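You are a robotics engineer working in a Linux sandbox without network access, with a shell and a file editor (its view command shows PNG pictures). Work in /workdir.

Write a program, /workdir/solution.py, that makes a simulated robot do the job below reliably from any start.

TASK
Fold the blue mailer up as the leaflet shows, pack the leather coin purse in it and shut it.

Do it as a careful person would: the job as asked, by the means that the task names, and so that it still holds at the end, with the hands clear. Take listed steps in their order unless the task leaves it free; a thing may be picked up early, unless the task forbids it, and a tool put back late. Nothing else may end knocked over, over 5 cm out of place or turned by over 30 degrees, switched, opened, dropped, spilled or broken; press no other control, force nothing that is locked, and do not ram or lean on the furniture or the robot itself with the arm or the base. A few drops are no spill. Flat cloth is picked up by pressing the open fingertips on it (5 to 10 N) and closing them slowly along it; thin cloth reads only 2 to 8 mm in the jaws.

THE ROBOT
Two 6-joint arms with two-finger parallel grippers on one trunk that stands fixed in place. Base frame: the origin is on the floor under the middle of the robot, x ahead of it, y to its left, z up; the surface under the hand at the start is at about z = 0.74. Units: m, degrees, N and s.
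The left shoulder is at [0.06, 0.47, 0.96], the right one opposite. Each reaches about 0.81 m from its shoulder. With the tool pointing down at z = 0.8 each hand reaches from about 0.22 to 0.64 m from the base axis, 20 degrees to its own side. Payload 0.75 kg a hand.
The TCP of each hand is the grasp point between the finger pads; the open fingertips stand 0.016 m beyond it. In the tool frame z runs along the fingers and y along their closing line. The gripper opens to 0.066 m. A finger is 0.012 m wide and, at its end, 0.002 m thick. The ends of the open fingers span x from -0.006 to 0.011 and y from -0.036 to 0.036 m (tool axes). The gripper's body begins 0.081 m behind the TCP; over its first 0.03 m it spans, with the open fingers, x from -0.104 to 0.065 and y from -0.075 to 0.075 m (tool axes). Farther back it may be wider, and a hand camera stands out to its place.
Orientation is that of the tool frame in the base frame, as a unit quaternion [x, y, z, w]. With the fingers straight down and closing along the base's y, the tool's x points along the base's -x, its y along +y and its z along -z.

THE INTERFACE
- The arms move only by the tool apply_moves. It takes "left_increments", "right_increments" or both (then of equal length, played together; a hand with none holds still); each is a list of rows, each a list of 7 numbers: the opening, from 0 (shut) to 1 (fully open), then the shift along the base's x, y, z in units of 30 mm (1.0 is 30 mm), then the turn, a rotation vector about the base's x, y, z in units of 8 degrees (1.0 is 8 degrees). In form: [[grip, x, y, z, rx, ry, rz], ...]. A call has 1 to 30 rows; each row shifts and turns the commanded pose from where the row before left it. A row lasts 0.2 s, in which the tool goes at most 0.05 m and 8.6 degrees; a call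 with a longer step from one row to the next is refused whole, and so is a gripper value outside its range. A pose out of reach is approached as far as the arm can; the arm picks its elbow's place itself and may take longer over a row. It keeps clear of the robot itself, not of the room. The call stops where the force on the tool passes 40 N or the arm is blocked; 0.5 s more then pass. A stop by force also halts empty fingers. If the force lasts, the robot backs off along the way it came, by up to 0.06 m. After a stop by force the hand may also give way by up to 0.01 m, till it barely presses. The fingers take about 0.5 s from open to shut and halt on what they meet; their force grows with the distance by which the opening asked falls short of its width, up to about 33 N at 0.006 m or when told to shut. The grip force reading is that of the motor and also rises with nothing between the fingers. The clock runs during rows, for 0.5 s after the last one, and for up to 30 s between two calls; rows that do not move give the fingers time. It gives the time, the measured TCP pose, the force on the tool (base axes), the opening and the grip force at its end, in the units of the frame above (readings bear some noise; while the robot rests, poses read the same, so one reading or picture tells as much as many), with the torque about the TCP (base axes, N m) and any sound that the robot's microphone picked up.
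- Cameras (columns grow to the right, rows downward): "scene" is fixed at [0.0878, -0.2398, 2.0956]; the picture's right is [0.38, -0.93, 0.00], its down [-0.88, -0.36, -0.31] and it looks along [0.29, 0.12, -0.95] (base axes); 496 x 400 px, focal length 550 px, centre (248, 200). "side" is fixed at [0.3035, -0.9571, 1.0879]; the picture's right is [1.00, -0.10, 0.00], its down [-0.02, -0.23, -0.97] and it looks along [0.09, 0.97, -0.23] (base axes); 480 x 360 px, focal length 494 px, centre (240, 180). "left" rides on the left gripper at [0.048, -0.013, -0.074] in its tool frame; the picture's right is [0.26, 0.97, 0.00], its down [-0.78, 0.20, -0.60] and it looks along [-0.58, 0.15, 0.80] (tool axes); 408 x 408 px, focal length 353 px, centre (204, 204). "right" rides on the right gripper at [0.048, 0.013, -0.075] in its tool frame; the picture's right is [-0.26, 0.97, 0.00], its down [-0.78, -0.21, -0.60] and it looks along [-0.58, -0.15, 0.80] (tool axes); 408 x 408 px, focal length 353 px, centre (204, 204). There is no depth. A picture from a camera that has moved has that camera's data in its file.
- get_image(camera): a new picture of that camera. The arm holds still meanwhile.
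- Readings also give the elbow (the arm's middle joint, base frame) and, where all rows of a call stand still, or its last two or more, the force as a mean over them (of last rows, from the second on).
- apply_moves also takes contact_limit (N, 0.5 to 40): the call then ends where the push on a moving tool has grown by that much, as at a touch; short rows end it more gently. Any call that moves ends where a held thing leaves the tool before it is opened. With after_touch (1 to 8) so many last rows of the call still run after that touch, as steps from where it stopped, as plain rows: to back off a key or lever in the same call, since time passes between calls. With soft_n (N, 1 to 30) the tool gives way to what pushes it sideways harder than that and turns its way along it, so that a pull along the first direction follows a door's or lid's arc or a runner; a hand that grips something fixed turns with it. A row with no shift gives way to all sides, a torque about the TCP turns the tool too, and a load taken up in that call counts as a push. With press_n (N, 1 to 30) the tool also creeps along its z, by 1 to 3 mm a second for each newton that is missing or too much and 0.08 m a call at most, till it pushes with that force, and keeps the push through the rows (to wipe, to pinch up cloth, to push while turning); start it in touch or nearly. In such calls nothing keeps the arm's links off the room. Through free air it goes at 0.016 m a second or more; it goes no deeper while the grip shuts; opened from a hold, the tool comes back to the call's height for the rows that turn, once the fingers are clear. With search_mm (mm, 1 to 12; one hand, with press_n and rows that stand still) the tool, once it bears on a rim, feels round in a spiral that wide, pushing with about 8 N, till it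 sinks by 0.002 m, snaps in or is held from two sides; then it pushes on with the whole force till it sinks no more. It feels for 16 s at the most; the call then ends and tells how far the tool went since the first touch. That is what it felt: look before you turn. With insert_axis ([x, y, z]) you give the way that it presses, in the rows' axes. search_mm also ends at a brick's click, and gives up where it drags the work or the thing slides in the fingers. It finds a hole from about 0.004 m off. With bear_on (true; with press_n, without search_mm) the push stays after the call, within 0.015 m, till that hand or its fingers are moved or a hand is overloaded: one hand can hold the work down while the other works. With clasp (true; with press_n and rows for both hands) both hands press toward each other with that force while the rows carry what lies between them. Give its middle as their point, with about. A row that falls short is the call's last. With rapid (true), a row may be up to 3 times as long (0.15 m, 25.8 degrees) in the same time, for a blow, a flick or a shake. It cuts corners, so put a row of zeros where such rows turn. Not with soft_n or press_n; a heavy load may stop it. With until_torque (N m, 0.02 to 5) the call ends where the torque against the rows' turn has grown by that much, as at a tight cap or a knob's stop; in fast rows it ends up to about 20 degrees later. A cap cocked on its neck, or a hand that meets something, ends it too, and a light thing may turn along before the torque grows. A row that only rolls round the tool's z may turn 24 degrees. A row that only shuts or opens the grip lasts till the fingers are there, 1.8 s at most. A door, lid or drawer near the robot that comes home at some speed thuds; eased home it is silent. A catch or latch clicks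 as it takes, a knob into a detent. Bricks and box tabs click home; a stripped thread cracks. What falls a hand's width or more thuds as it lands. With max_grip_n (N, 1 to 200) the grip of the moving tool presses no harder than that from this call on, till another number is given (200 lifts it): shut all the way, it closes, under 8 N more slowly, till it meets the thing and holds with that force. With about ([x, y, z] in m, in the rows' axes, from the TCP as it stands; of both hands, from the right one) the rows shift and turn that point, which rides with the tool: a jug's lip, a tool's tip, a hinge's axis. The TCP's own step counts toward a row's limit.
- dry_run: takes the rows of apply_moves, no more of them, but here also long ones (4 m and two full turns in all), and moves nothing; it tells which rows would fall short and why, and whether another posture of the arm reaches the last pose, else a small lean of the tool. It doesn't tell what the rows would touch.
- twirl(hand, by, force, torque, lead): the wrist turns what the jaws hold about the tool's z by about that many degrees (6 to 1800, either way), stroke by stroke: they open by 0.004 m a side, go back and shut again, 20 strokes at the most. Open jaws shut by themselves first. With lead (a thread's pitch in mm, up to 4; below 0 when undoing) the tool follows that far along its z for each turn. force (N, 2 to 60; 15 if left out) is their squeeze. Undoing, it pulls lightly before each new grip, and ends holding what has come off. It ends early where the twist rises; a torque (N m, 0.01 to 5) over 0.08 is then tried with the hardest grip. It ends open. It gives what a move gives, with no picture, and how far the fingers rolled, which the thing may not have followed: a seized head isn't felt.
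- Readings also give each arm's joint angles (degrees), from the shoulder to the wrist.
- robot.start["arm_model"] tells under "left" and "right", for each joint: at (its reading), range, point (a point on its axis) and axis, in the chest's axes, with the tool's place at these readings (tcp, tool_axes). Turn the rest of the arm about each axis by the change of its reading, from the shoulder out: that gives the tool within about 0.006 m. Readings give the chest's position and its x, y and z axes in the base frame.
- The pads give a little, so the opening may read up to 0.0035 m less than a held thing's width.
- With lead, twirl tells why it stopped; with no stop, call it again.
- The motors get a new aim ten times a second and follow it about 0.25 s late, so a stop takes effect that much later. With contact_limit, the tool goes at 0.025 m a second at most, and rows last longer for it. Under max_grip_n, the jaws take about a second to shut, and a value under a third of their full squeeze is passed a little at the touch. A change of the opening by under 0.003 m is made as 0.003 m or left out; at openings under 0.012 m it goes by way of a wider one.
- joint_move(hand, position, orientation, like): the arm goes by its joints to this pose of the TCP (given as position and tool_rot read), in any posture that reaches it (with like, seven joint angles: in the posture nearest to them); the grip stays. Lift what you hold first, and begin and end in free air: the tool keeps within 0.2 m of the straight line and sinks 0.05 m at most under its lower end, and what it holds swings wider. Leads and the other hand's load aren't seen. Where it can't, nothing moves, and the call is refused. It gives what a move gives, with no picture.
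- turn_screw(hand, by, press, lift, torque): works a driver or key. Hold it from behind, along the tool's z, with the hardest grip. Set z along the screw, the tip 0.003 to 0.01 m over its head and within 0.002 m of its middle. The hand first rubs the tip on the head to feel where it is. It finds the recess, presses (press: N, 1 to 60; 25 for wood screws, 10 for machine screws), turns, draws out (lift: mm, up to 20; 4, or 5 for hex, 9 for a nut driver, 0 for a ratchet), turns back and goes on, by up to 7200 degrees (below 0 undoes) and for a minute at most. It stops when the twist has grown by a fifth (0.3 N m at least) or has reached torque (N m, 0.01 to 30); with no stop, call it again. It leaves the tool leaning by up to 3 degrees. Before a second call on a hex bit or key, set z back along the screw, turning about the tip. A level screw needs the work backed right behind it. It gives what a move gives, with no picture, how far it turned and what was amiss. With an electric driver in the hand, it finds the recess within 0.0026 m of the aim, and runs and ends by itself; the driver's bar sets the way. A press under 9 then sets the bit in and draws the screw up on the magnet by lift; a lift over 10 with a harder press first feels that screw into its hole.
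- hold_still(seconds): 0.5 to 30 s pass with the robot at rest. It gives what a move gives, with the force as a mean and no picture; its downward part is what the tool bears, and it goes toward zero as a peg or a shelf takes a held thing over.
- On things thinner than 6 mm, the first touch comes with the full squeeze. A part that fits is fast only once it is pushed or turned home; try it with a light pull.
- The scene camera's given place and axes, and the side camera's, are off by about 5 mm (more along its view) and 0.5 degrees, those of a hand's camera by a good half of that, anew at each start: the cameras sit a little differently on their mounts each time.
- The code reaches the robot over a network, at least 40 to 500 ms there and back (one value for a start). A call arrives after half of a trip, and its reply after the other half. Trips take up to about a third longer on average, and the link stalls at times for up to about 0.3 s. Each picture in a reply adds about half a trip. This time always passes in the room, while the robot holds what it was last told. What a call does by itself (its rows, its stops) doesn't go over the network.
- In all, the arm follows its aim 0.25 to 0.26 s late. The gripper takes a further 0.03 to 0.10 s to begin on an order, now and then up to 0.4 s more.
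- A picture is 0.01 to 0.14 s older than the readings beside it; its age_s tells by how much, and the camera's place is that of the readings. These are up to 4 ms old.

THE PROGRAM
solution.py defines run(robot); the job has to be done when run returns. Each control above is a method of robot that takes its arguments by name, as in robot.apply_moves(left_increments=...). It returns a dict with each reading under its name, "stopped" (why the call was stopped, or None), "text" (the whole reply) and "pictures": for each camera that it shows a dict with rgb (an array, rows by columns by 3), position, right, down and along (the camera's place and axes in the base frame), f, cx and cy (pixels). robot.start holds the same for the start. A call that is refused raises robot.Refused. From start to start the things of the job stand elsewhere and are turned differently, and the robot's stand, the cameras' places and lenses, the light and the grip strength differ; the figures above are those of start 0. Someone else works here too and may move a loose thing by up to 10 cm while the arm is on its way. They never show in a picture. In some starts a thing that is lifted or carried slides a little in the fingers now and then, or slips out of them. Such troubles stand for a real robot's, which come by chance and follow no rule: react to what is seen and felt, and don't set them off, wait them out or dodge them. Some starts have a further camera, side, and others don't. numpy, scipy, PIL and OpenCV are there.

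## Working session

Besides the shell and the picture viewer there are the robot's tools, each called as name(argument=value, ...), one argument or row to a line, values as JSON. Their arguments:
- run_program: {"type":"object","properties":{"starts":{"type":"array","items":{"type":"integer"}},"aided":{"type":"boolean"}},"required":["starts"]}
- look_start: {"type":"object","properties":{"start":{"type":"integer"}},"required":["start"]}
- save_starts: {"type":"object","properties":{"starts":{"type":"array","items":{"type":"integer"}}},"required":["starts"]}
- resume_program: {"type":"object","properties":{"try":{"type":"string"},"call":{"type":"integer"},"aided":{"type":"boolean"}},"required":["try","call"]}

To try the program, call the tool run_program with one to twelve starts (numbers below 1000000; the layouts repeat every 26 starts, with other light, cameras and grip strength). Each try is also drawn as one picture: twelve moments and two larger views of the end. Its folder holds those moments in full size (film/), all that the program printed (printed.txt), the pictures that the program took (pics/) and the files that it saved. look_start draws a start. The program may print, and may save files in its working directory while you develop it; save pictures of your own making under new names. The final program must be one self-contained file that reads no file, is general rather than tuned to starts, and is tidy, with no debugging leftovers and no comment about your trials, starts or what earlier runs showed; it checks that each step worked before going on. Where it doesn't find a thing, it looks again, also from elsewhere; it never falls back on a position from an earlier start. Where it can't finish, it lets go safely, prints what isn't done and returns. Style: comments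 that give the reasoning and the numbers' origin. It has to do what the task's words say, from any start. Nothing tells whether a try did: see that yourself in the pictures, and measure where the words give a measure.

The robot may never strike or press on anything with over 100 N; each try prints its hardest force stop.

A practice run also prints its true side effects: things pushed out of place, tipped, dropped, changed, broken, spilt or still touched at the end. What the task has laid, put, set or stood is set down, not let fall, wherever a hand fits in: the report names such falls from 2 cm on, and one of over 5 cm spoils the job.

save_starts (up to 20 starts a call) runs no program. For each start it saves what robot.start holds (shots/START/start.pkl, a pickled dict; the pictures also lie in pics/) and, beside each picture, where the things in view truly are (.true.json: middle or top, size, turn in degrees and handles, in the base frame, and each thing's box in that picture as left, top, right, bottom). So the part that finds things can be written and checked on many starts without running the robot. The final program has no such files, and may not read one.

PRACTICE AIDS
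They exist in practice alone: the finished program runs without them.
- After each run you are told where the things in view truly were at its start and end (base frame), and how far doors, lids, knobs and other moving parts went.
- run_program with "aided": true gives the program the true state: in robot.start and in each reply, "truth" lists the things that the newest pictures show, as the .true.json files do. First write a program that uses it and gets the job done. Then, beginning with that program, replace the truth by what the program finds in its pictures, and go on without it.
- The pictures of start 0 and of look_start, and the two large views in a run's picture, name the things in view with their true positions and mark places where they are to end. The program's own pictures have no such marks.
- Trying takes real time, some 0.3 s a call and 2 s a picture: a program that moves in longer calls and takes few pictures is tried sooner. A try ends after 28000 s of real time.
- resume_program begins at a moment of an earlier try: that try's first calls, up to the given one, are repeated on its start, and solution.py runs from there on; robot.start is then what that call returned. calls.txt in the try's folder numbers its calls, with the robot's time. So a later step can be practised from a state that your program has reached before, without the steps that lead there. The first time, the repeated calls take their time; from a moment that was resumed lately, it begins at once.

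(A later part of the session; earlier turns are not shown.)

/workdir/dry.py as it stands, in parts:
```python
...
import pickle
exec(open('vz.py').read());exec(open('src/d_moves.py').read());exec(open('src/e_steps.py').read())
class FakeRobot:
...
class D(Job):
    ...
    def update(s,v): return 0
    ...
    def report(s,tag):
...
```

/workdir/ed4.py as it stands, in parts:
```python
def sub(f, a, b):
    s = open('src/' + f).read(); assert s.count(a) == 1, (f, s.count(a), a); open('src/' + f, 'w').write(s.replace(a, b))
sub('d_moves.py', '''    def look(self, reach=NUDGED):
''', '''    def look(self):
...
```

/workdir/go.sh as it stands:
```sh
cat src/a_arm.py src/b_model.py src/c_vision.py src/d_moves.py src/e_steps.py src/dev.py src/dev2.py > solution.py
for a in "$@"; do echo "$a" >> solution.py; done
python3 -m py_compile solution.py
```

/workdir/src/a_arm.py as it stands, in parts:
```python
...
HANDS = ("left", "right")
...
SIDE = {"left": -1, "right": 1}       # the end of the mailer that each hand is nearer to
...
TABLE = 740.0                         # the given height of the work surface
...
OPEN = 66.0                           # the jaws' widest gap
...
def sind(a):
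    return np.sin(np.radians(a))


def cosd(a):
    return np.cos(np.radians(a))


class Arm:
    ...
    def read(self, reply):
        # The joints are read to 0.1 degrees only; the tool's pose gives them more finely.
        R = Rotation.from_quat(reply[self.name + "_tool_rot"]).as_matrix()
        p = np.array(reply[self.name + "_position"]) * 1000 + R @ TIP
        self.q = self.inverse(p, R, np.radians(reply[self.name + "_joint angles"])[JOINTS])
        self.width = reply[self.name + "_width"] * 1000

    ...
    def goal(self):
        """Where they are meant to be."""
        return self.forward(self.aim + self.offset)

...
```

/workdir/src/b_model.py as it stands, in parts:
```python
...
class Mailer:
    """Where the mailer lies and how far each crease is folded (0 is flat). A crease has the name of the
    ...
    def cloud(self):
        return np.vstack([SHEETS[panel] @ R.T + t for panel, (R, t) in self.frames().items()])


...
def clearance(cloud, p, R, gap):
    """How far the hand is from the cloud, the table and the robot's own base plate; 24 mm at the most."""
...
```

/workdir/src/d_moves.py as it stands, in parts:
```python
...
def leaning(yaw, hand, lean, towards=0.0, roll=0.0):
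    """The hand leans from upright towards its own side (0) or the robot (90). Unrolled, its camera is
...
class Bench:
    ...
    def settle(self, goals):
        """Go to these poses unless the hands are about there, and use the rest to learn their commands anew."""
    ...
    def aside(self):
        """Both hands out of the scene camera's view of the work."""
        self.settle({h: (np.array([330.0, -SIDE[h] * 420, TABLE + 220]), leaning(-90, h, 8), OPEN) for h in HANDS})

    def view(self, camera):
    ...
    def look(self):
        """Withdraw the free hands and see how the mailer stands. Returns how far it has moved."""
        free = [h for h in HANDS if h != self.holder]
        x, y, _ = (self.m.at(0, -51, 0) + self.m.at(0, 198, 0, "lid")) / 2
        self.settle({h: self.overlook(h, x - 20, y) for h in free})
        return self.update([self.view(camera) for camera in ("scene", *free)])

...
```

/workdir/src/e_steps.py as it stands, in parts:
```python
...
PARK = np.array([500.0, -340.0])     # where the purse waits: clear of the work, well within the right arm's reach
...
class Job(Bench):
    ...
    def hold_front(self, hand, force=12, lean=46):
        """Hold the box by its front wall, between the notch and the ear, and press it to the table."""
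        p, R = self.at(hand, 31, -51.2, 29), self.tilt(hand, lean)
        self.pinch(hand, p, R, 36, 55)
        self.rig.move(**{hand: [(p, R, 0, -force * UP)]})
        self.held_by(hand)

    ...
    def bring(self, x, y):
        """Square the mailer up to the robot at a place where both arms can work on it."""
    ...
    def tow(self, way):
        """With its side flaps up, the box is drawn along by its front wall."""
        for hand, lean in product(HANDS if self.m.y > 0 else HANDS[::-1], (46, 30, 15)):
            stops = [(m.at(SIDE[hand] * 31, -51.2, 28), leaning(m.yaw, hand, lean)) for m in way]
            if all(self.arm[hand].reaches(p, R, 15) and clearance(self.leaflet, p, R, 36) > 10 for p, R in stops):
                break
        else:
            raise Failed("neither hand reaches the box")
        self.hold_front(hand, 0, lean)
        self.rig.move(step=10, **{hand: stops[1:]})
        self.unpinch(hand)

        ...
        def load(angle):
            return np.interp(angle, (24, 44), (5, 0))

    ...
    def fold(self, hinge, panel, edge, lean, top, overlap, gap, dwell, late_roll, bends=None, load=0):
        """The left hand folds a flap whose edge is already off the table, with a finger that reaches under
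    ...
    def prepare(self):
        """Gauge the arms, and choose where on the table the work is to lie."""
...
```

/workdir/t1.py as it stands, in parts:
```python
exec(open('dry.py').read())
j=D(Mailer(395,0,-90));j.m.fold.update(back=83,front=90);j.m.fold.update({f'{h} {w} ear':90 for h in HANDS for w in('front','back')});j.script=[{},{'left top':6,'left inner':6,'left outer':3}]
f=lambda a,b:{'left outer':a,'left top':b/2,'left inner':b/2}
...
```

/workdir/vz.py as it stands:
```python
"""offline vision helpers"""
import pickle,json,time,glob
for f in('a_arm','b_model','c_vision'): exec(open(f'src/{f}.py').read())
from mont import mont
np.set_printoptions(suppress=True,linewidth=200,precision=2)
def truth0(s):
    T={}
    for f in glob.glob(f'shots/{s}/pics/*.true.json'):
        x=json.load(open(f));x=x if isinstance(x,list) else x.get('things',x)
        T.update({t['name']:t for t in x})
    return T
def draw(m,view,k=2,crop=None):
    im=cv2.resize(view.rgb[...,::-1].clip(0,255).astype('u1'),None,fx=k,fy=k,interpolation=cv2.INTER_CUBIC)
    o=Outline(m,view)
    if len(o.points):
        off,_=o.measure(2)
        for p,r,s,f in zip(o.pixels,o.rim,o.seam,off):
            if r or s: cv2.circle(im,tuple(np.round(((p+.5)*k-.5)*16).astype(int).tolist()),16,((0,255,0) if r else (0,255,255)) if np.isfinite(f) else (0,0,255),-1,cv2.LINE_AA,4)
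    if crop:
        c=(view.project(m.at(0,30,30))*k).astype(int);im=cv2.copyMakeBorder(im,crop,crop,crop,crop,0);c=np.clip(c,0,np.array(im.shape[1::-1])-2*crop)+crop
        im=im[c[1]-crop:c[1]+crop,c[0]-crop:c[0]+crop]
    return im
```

```bash
cd /workdir; cat > ed5.py <<'EOF'
exec(open('ed4.py').read().split("sub('d_moves.py'")[0])
sub('d_moves.py', '''        """Both hands out of the scene camera's view of the work."""
        self.settle({h: (np.array([330.0, -SIDE[h] * 420, TABLE + 220]), leaning(-90, h, 8), OPEN) for h in HANDS})
''', '''        """The free hands well away from the work, and out of the scene camera's view of it."""
        self.settle({h: (np.array([330.0, -SIDE[h] * 420, TABLE + 220]), leaning(-90, h, 8), OPEN)
                     for h in HANDS if h != self.holder})
''')
sub('e_steps.py', '''        self.hold_front(hand, 0, lean)
''', '''        self.hold_front(hand, 0, lean)
        self.aside()
''')
EOF
python3 ed5.py; cat dry.py; cat t5.py
```

```text
"""design-time dry run: executes Job steps on a fake rig"""
import pickle
exec(open('vz.py').read());exec(open('src/d_moves.py').read());exec(open('src/e_steps.py').read())
class FakeRobot:
    Refused=ZeroDivisionError
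    def __init__(s,st): s.start=st
    def hold_still(s,**k): pass
class FakeRig(Rig):
    def __init__(s,st): super().__init__(FakeRobot(st));s.log=[]
    def jump(s,h,*a): s.arm[h].exact=True
    def move(s,step=20.,wait=0,touch=None,carrying=0,**stops):
        s.clicks+=1
        paths={h:s.path(h,v,step) for h,v in stops.items()}
        for k in range(max(map(len,paths.values()))):
            for h,p in paths.items():
                a=s.arm[h];t=p[min(k,len(p)-1)];a.row(*t);a.q=a.aim.copy();a.width=48 if t[2] else 2
            s.log.append({h:(*s.arm[h].goal(),s.arm[h].gap,np.degrees(s.arm[h].aim),h in paths) for h in HANDS})
class D(Job):
    def __init__(s,n):
        st=pickle.load(open(f'shots/{n}/start.pkl','rb'));Job.__init__(s,FakeRobot(st));s.rig=FakeRig(st);s.arm=s.rig.arm;T=truth0(n)
        b,p=T['blue mailer'],T['leather coin purse'];s.m=Mailer(*np.array(b['centre'][:2])*1000,b['yaw']);s.purse=np.r_[np.array(p['centre'][:2])*1000,p['yaw']]
        s.leaflet=leaflet_foot(View(st['pictures']['scene'],np.eye(4)))
    def view(s,c): return None
    def update(s,v): return 0
    def survey(s): s.aside()
    def spot_purse(s,*a): return s.purse
    def draw_purse(s): Job.draw_purse(s);s.purse=s.purse+75*np.r_[unit(np.array([60,-470])-s.purse[:2]),0];print('(drawn)',end='')
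    def note(s,*a): pass
    def packed(s): return True
    def report(s,tag):
        L=s.rig.log;s.rig.log=[];txt=''
        if not L: return ''
        leaf=np.vstack([s.leaflet+(0.72*z,0,z) for z in range(0,260,8)])
        hh=min(clearance(hand_cloud(*r['left'][:3]),r['right'][0]+0,*r['right'][1:3]) if 0 else hhc(r) for r in L[::3])
        if hh<15: txt+=f' hh{hh:.0f}'
        for h in HANDS:
            M=[r[h] for r in L if r[h][4]]
            if not M: continue
            Q=np.array([r[3] for r in M]);w=0
            for q in Q[::2]: s.arm[h].forward(np.radians(q),True);w=max(w,np.linalg.norm(s.arm[h].joints[4]-s.arm[h].joints[1]))
            lc=min(part_room(leaf,*r[:3]) for r in M[::2]);pl=min(np.maximum(c[:,0]-PLATE[0],c[:,2]-PLATE[1]).min() for c in (hand_cloud(*r[:3]) for r in M[::3]))
            if Q[:,4].min()<15: txt+=f' {h[0]}q5 {Q[:,4].min():.0f}'
            if abs(Q[:,[3,5]]).max()>170: txt+=f' {h[0]}q46 {abs(Q[:,[3,5]]).max():.0f}'
            if w>583: txt+=f' {h[0]}w{w:.0f}'
            if lc<15: txt+=f' {h[0]}leaf{lc:.0f}'
            if pl<5: txt+=f' {h[0]}plate{pl:.0f}'
        return f' [{tag}:{txt}]' if txt else ''
def part_room(cloud,p,R,gap):
    local=(cloud-p)@R
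    return min((local@f[:,:3].T+f[:,3]).max(1).min() for _,f in hand_parts(round(gap)))
def hhc(r): return part_room(hand_cloud(*r['left'][:3]),*r['right'][:3])
exec(open('dry.py').read())
import sys
for n in map(int,sys.argv[1:]):
    j=D(n);j.prepare();out=f'{n} {np.round(j.places).ravel()}'+j.report('aside')
    try:
        for h in ():
            V=j.viewpoints(h,10);out+=f' v{len(V)}'
            for p in V: j.go(**{h:p})
            j.aside()
        out+=j.report('cal');j.look()
        j.park_purse();out+=j.report('park');j.look()
        j.bring(*j.places[0]);out+=j.report('slide')
        j.lift_lid();out+=j.report('lift');j.look()
        j.bring(*j.places[1]);j.back_wall();out+=j.report('back');j.look();j.bring(*j.places[2]);out+=j.report('slide2')
        j.crease_front();out+=j.report('crease');j.look();j.lift_front();out+=j.report('lf');j.look();j.front_wall();out+=j.report('fw');j.look()
        j.bring(*j.places[3]);out+=j.report('slide3')
        for h in HANDS: j.ears(h);out+=j.report('ears'+h[0]);j.look()
        for h in HANDS: j.raise_side(h);out+=j.report("raise"+h[0]);j.look()
        for h in HANDS: j.side_wall(h);out+=j.report("side"+h[0]);j.look()
        j.m.fold.update(back=90,front=90);j.crease_tuck();out+=j.report('tuck');j.look()
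        for h in HANDS: j.wing(h);out+=j.report('wing'+h[0]);j.look()
        j.open_lid();out+=j.report('open');j.look();j.pack();out+=j.report('pack');j.look();j.shut();out+=j.report('shut')
    except Failed as e: out+=' FAILED '+str(e)
    print(out,flush=True)
```

```bash
cd /workdir; sed -i 's/def move(s,step=20.,wait=0,touch=None,carrying=0,\*\*stops):/def move(s,step=20.,wait=0,touch=None,grip=0,carrying=0,**stops):/; s/s.clicks+=1/s.clicked=True/' dry.py; time (python3 t5.py 1040 1041 1042 & python3 t5.py 1043 1044 1045; wait)
```

```text
1040 [320  40 320  40 410   0 400   0] [lift: hh12] [fw: lplate2] [pack: rw585]
(drawn)(drawn)1043 [367.  77. 367.  77. 417.   0. 417.   0.] [lift: hh12] [back: lw589] [pack: rw589]
1041 [320  40 320  40 410   0 400   0] [lift: hh12] [fw: lplate2] [pack: rw585]
1044 [320  40 320  40 410   0 400   0] [lift: hh12] [back: lleaf11] [fw: lplate2] [earsl: lleaf15] [pack: rw585]
1042 [317.  40. 317.  40. 410.   0. 400.   0.] [lift: hh12] [fw: lplate2] [pack: rw585]
1045 [320  40 320  40 410   0 400   0] [lift: hh12] [fw: lplate2] [pack: rw585]
real	1m2.505s
user	1m59.195s
sys	0m0.255s
```

```bash
cd /workdir; cat > t12.py <<'EOF'
exec(open('dry.py').read())
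import sys
n=int(sys.argv[1])
j=D(n);j.prepare();j.purse=np.array([*PARK,-90.]);far=j.places[3]
states={'ears':dict(front=88,back=80,**{f'{h} {w} ear':88 for h in HANDS for w in('front','back')})}
states['raised']=dict(states['ears'],**{f'{h} {w}':a for h in HANDS for w,a in(('outer',35),('top',40),('inner',5))})
states['open']=dict(states['ears'],back=90,lid=-30,tuck=70,**{f'{h} {w}':90 for h in HANDS for w in('outer','top','inner','wing')})
for name,f in states.items():
  out=name
  for a in range(0,360,45):
    j.m=Mailer(*far,-90);j.m.fold.update(f);j.holder=None;j.aside();j.look();j.rig.log=[]
    j.m.x+=100*cosd(a);j.m.y+=100*sind(a);j.m.yaw+=15*(-1)**(a//45)
    if clearance(j.m.cloud(),*j.arm['left'].goal(),66)<0 or clearance(j.m.cloud(),*j.arm['right'].goal(),66)<0: out+=f' ({a} touches)'
    try: j.look();j.bring(*far);out+=j.report(str(a))
    except Failed as e: out+=f' {a}:FAILED {e}'
  print(out,flush=True)
EOF
time (python3 t12.py 1040 > /tmp/a & python3 t12.py 1043 > /tmp/b; wait); cat /tmp/a /tmp/b
```

```text
ears 180:FAILED the left hand does not reach the blank
raised 180:FAILED neither hand reaches the box
open 180:FAILED neither hand reaches the box
ears
raised
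open
real	0m32.068s
user	1m0.618s
sys	0m0.137s
```

```bash
cd /workdir; grep -l -i -E "someone|was moved" runs/*/*.txt | head -20; ls runs | tail -30 | tr '\n' ' '; grep -h MISHAP runs/0[5-7]*/out.txt | cut -d' ' -f2- | cut -c1-90 | sed 's/row [0-9]*/row N/' | sort | uniq -c | sort -rn | head -20
```

```text
069_start22 069_start23 069_start24 069_start25 069_start4 073_start2600 073_start2603 073_start2605 073_start2607 073_start2609 073_start2611 073_start2613 073_start2615 073_start2617 073_start2618 073_start2620 073_start2621 074_start2621 075_start2621 076_start2621 077_start2609 077_start2613 077_start2621 078_start2621 079_start2607 080_start2607 081_start2613 082_start2613 083_start2613 084_start2613      14 MISHAP the move was stopped in row N (left hand): the force on the tool passed its limit a
      7 MISHAP the right hand could not reach 
      6 MISHAP the left hand could not reach 
      4 MISHAP the purse was not found 
      4 MISHAP the purse slipped 
      4 MISHAP the purse could not be gripped 
      2 MISHAP the move was stopped in row N (right hand): the force on the tool passed its limit 
      1 MISHAP the right fingers did not shut on the card 
      1 MISHAP the mailer would not be moved 
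      1 MISHAP the left fingers did not shut on the card 
```

```bash
cd /workdir; cat > jm.py <<'EOF'
import pickle,sys,glob,numpy as np
for d in sorted(sum((glob.glob('runs/'+g) for g in sys.argv[1:]),[])):
    try: f=open(d+'/log.pkl','rb');pickle.load(f)
    except Exception: continue
    last={};out=[];hands=[]
    while True:
        try: n,name,kw,r=pickle.load(f)
        except Exception: break
        if 'left_position' in r: hands.append([r['left_position'],r['right_position']])
        for t in r.get('truth',[]):
            if t['name'] in('blue mailer','leather coin purse'):
                c=np.array(t['centre'])
                if t['name'] in last:
                    c0,k=last[t['name']]
                    H=np.array(hands[max(k-1,0):]).reshape(-1,3)
                    if np.linalg.norm(c-c0)>.015 and len(H) and H[:,2].min()>.80 : out.append(f"{n}:{t['name'][-6:]} {np.round((c-c0)*1000)}")
                last[t['name']]=(c,len(hands))
    print(d[5:],out,flush=True)
EOF
timeout 500 python3 jm.py '06[6-9]_*' | cut -c1-200
```

```text
066_start4 []
067_start10 ['462: purse [  0.  11. -33.]', '506: purse [ -8.  13. -25.]']
068_start10 ['462: purse [ -4.  18. -35.]', '481:mailer [  3.   0. -66.]', '481: purse [ 40.  20. -90.]', '514: purse [  1.   0. -61.]']
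069_start15 []
069_start16 []
069_start19 []
069_start2 ['61: purse [51. 27.  0.]']
069_start22 []
069_start23 []
069_start24 ['61: purse [-55.  -8.   0.]']
069_start25 ['59: purse [26.  6.  0.]', '60: purse [24.  6.  0.]']
069_start4 []
```

```bash
cd /workdir; cp -r src bak/src_085; sh go.sh "RESCUE=False"
```

```text
(no output)
```

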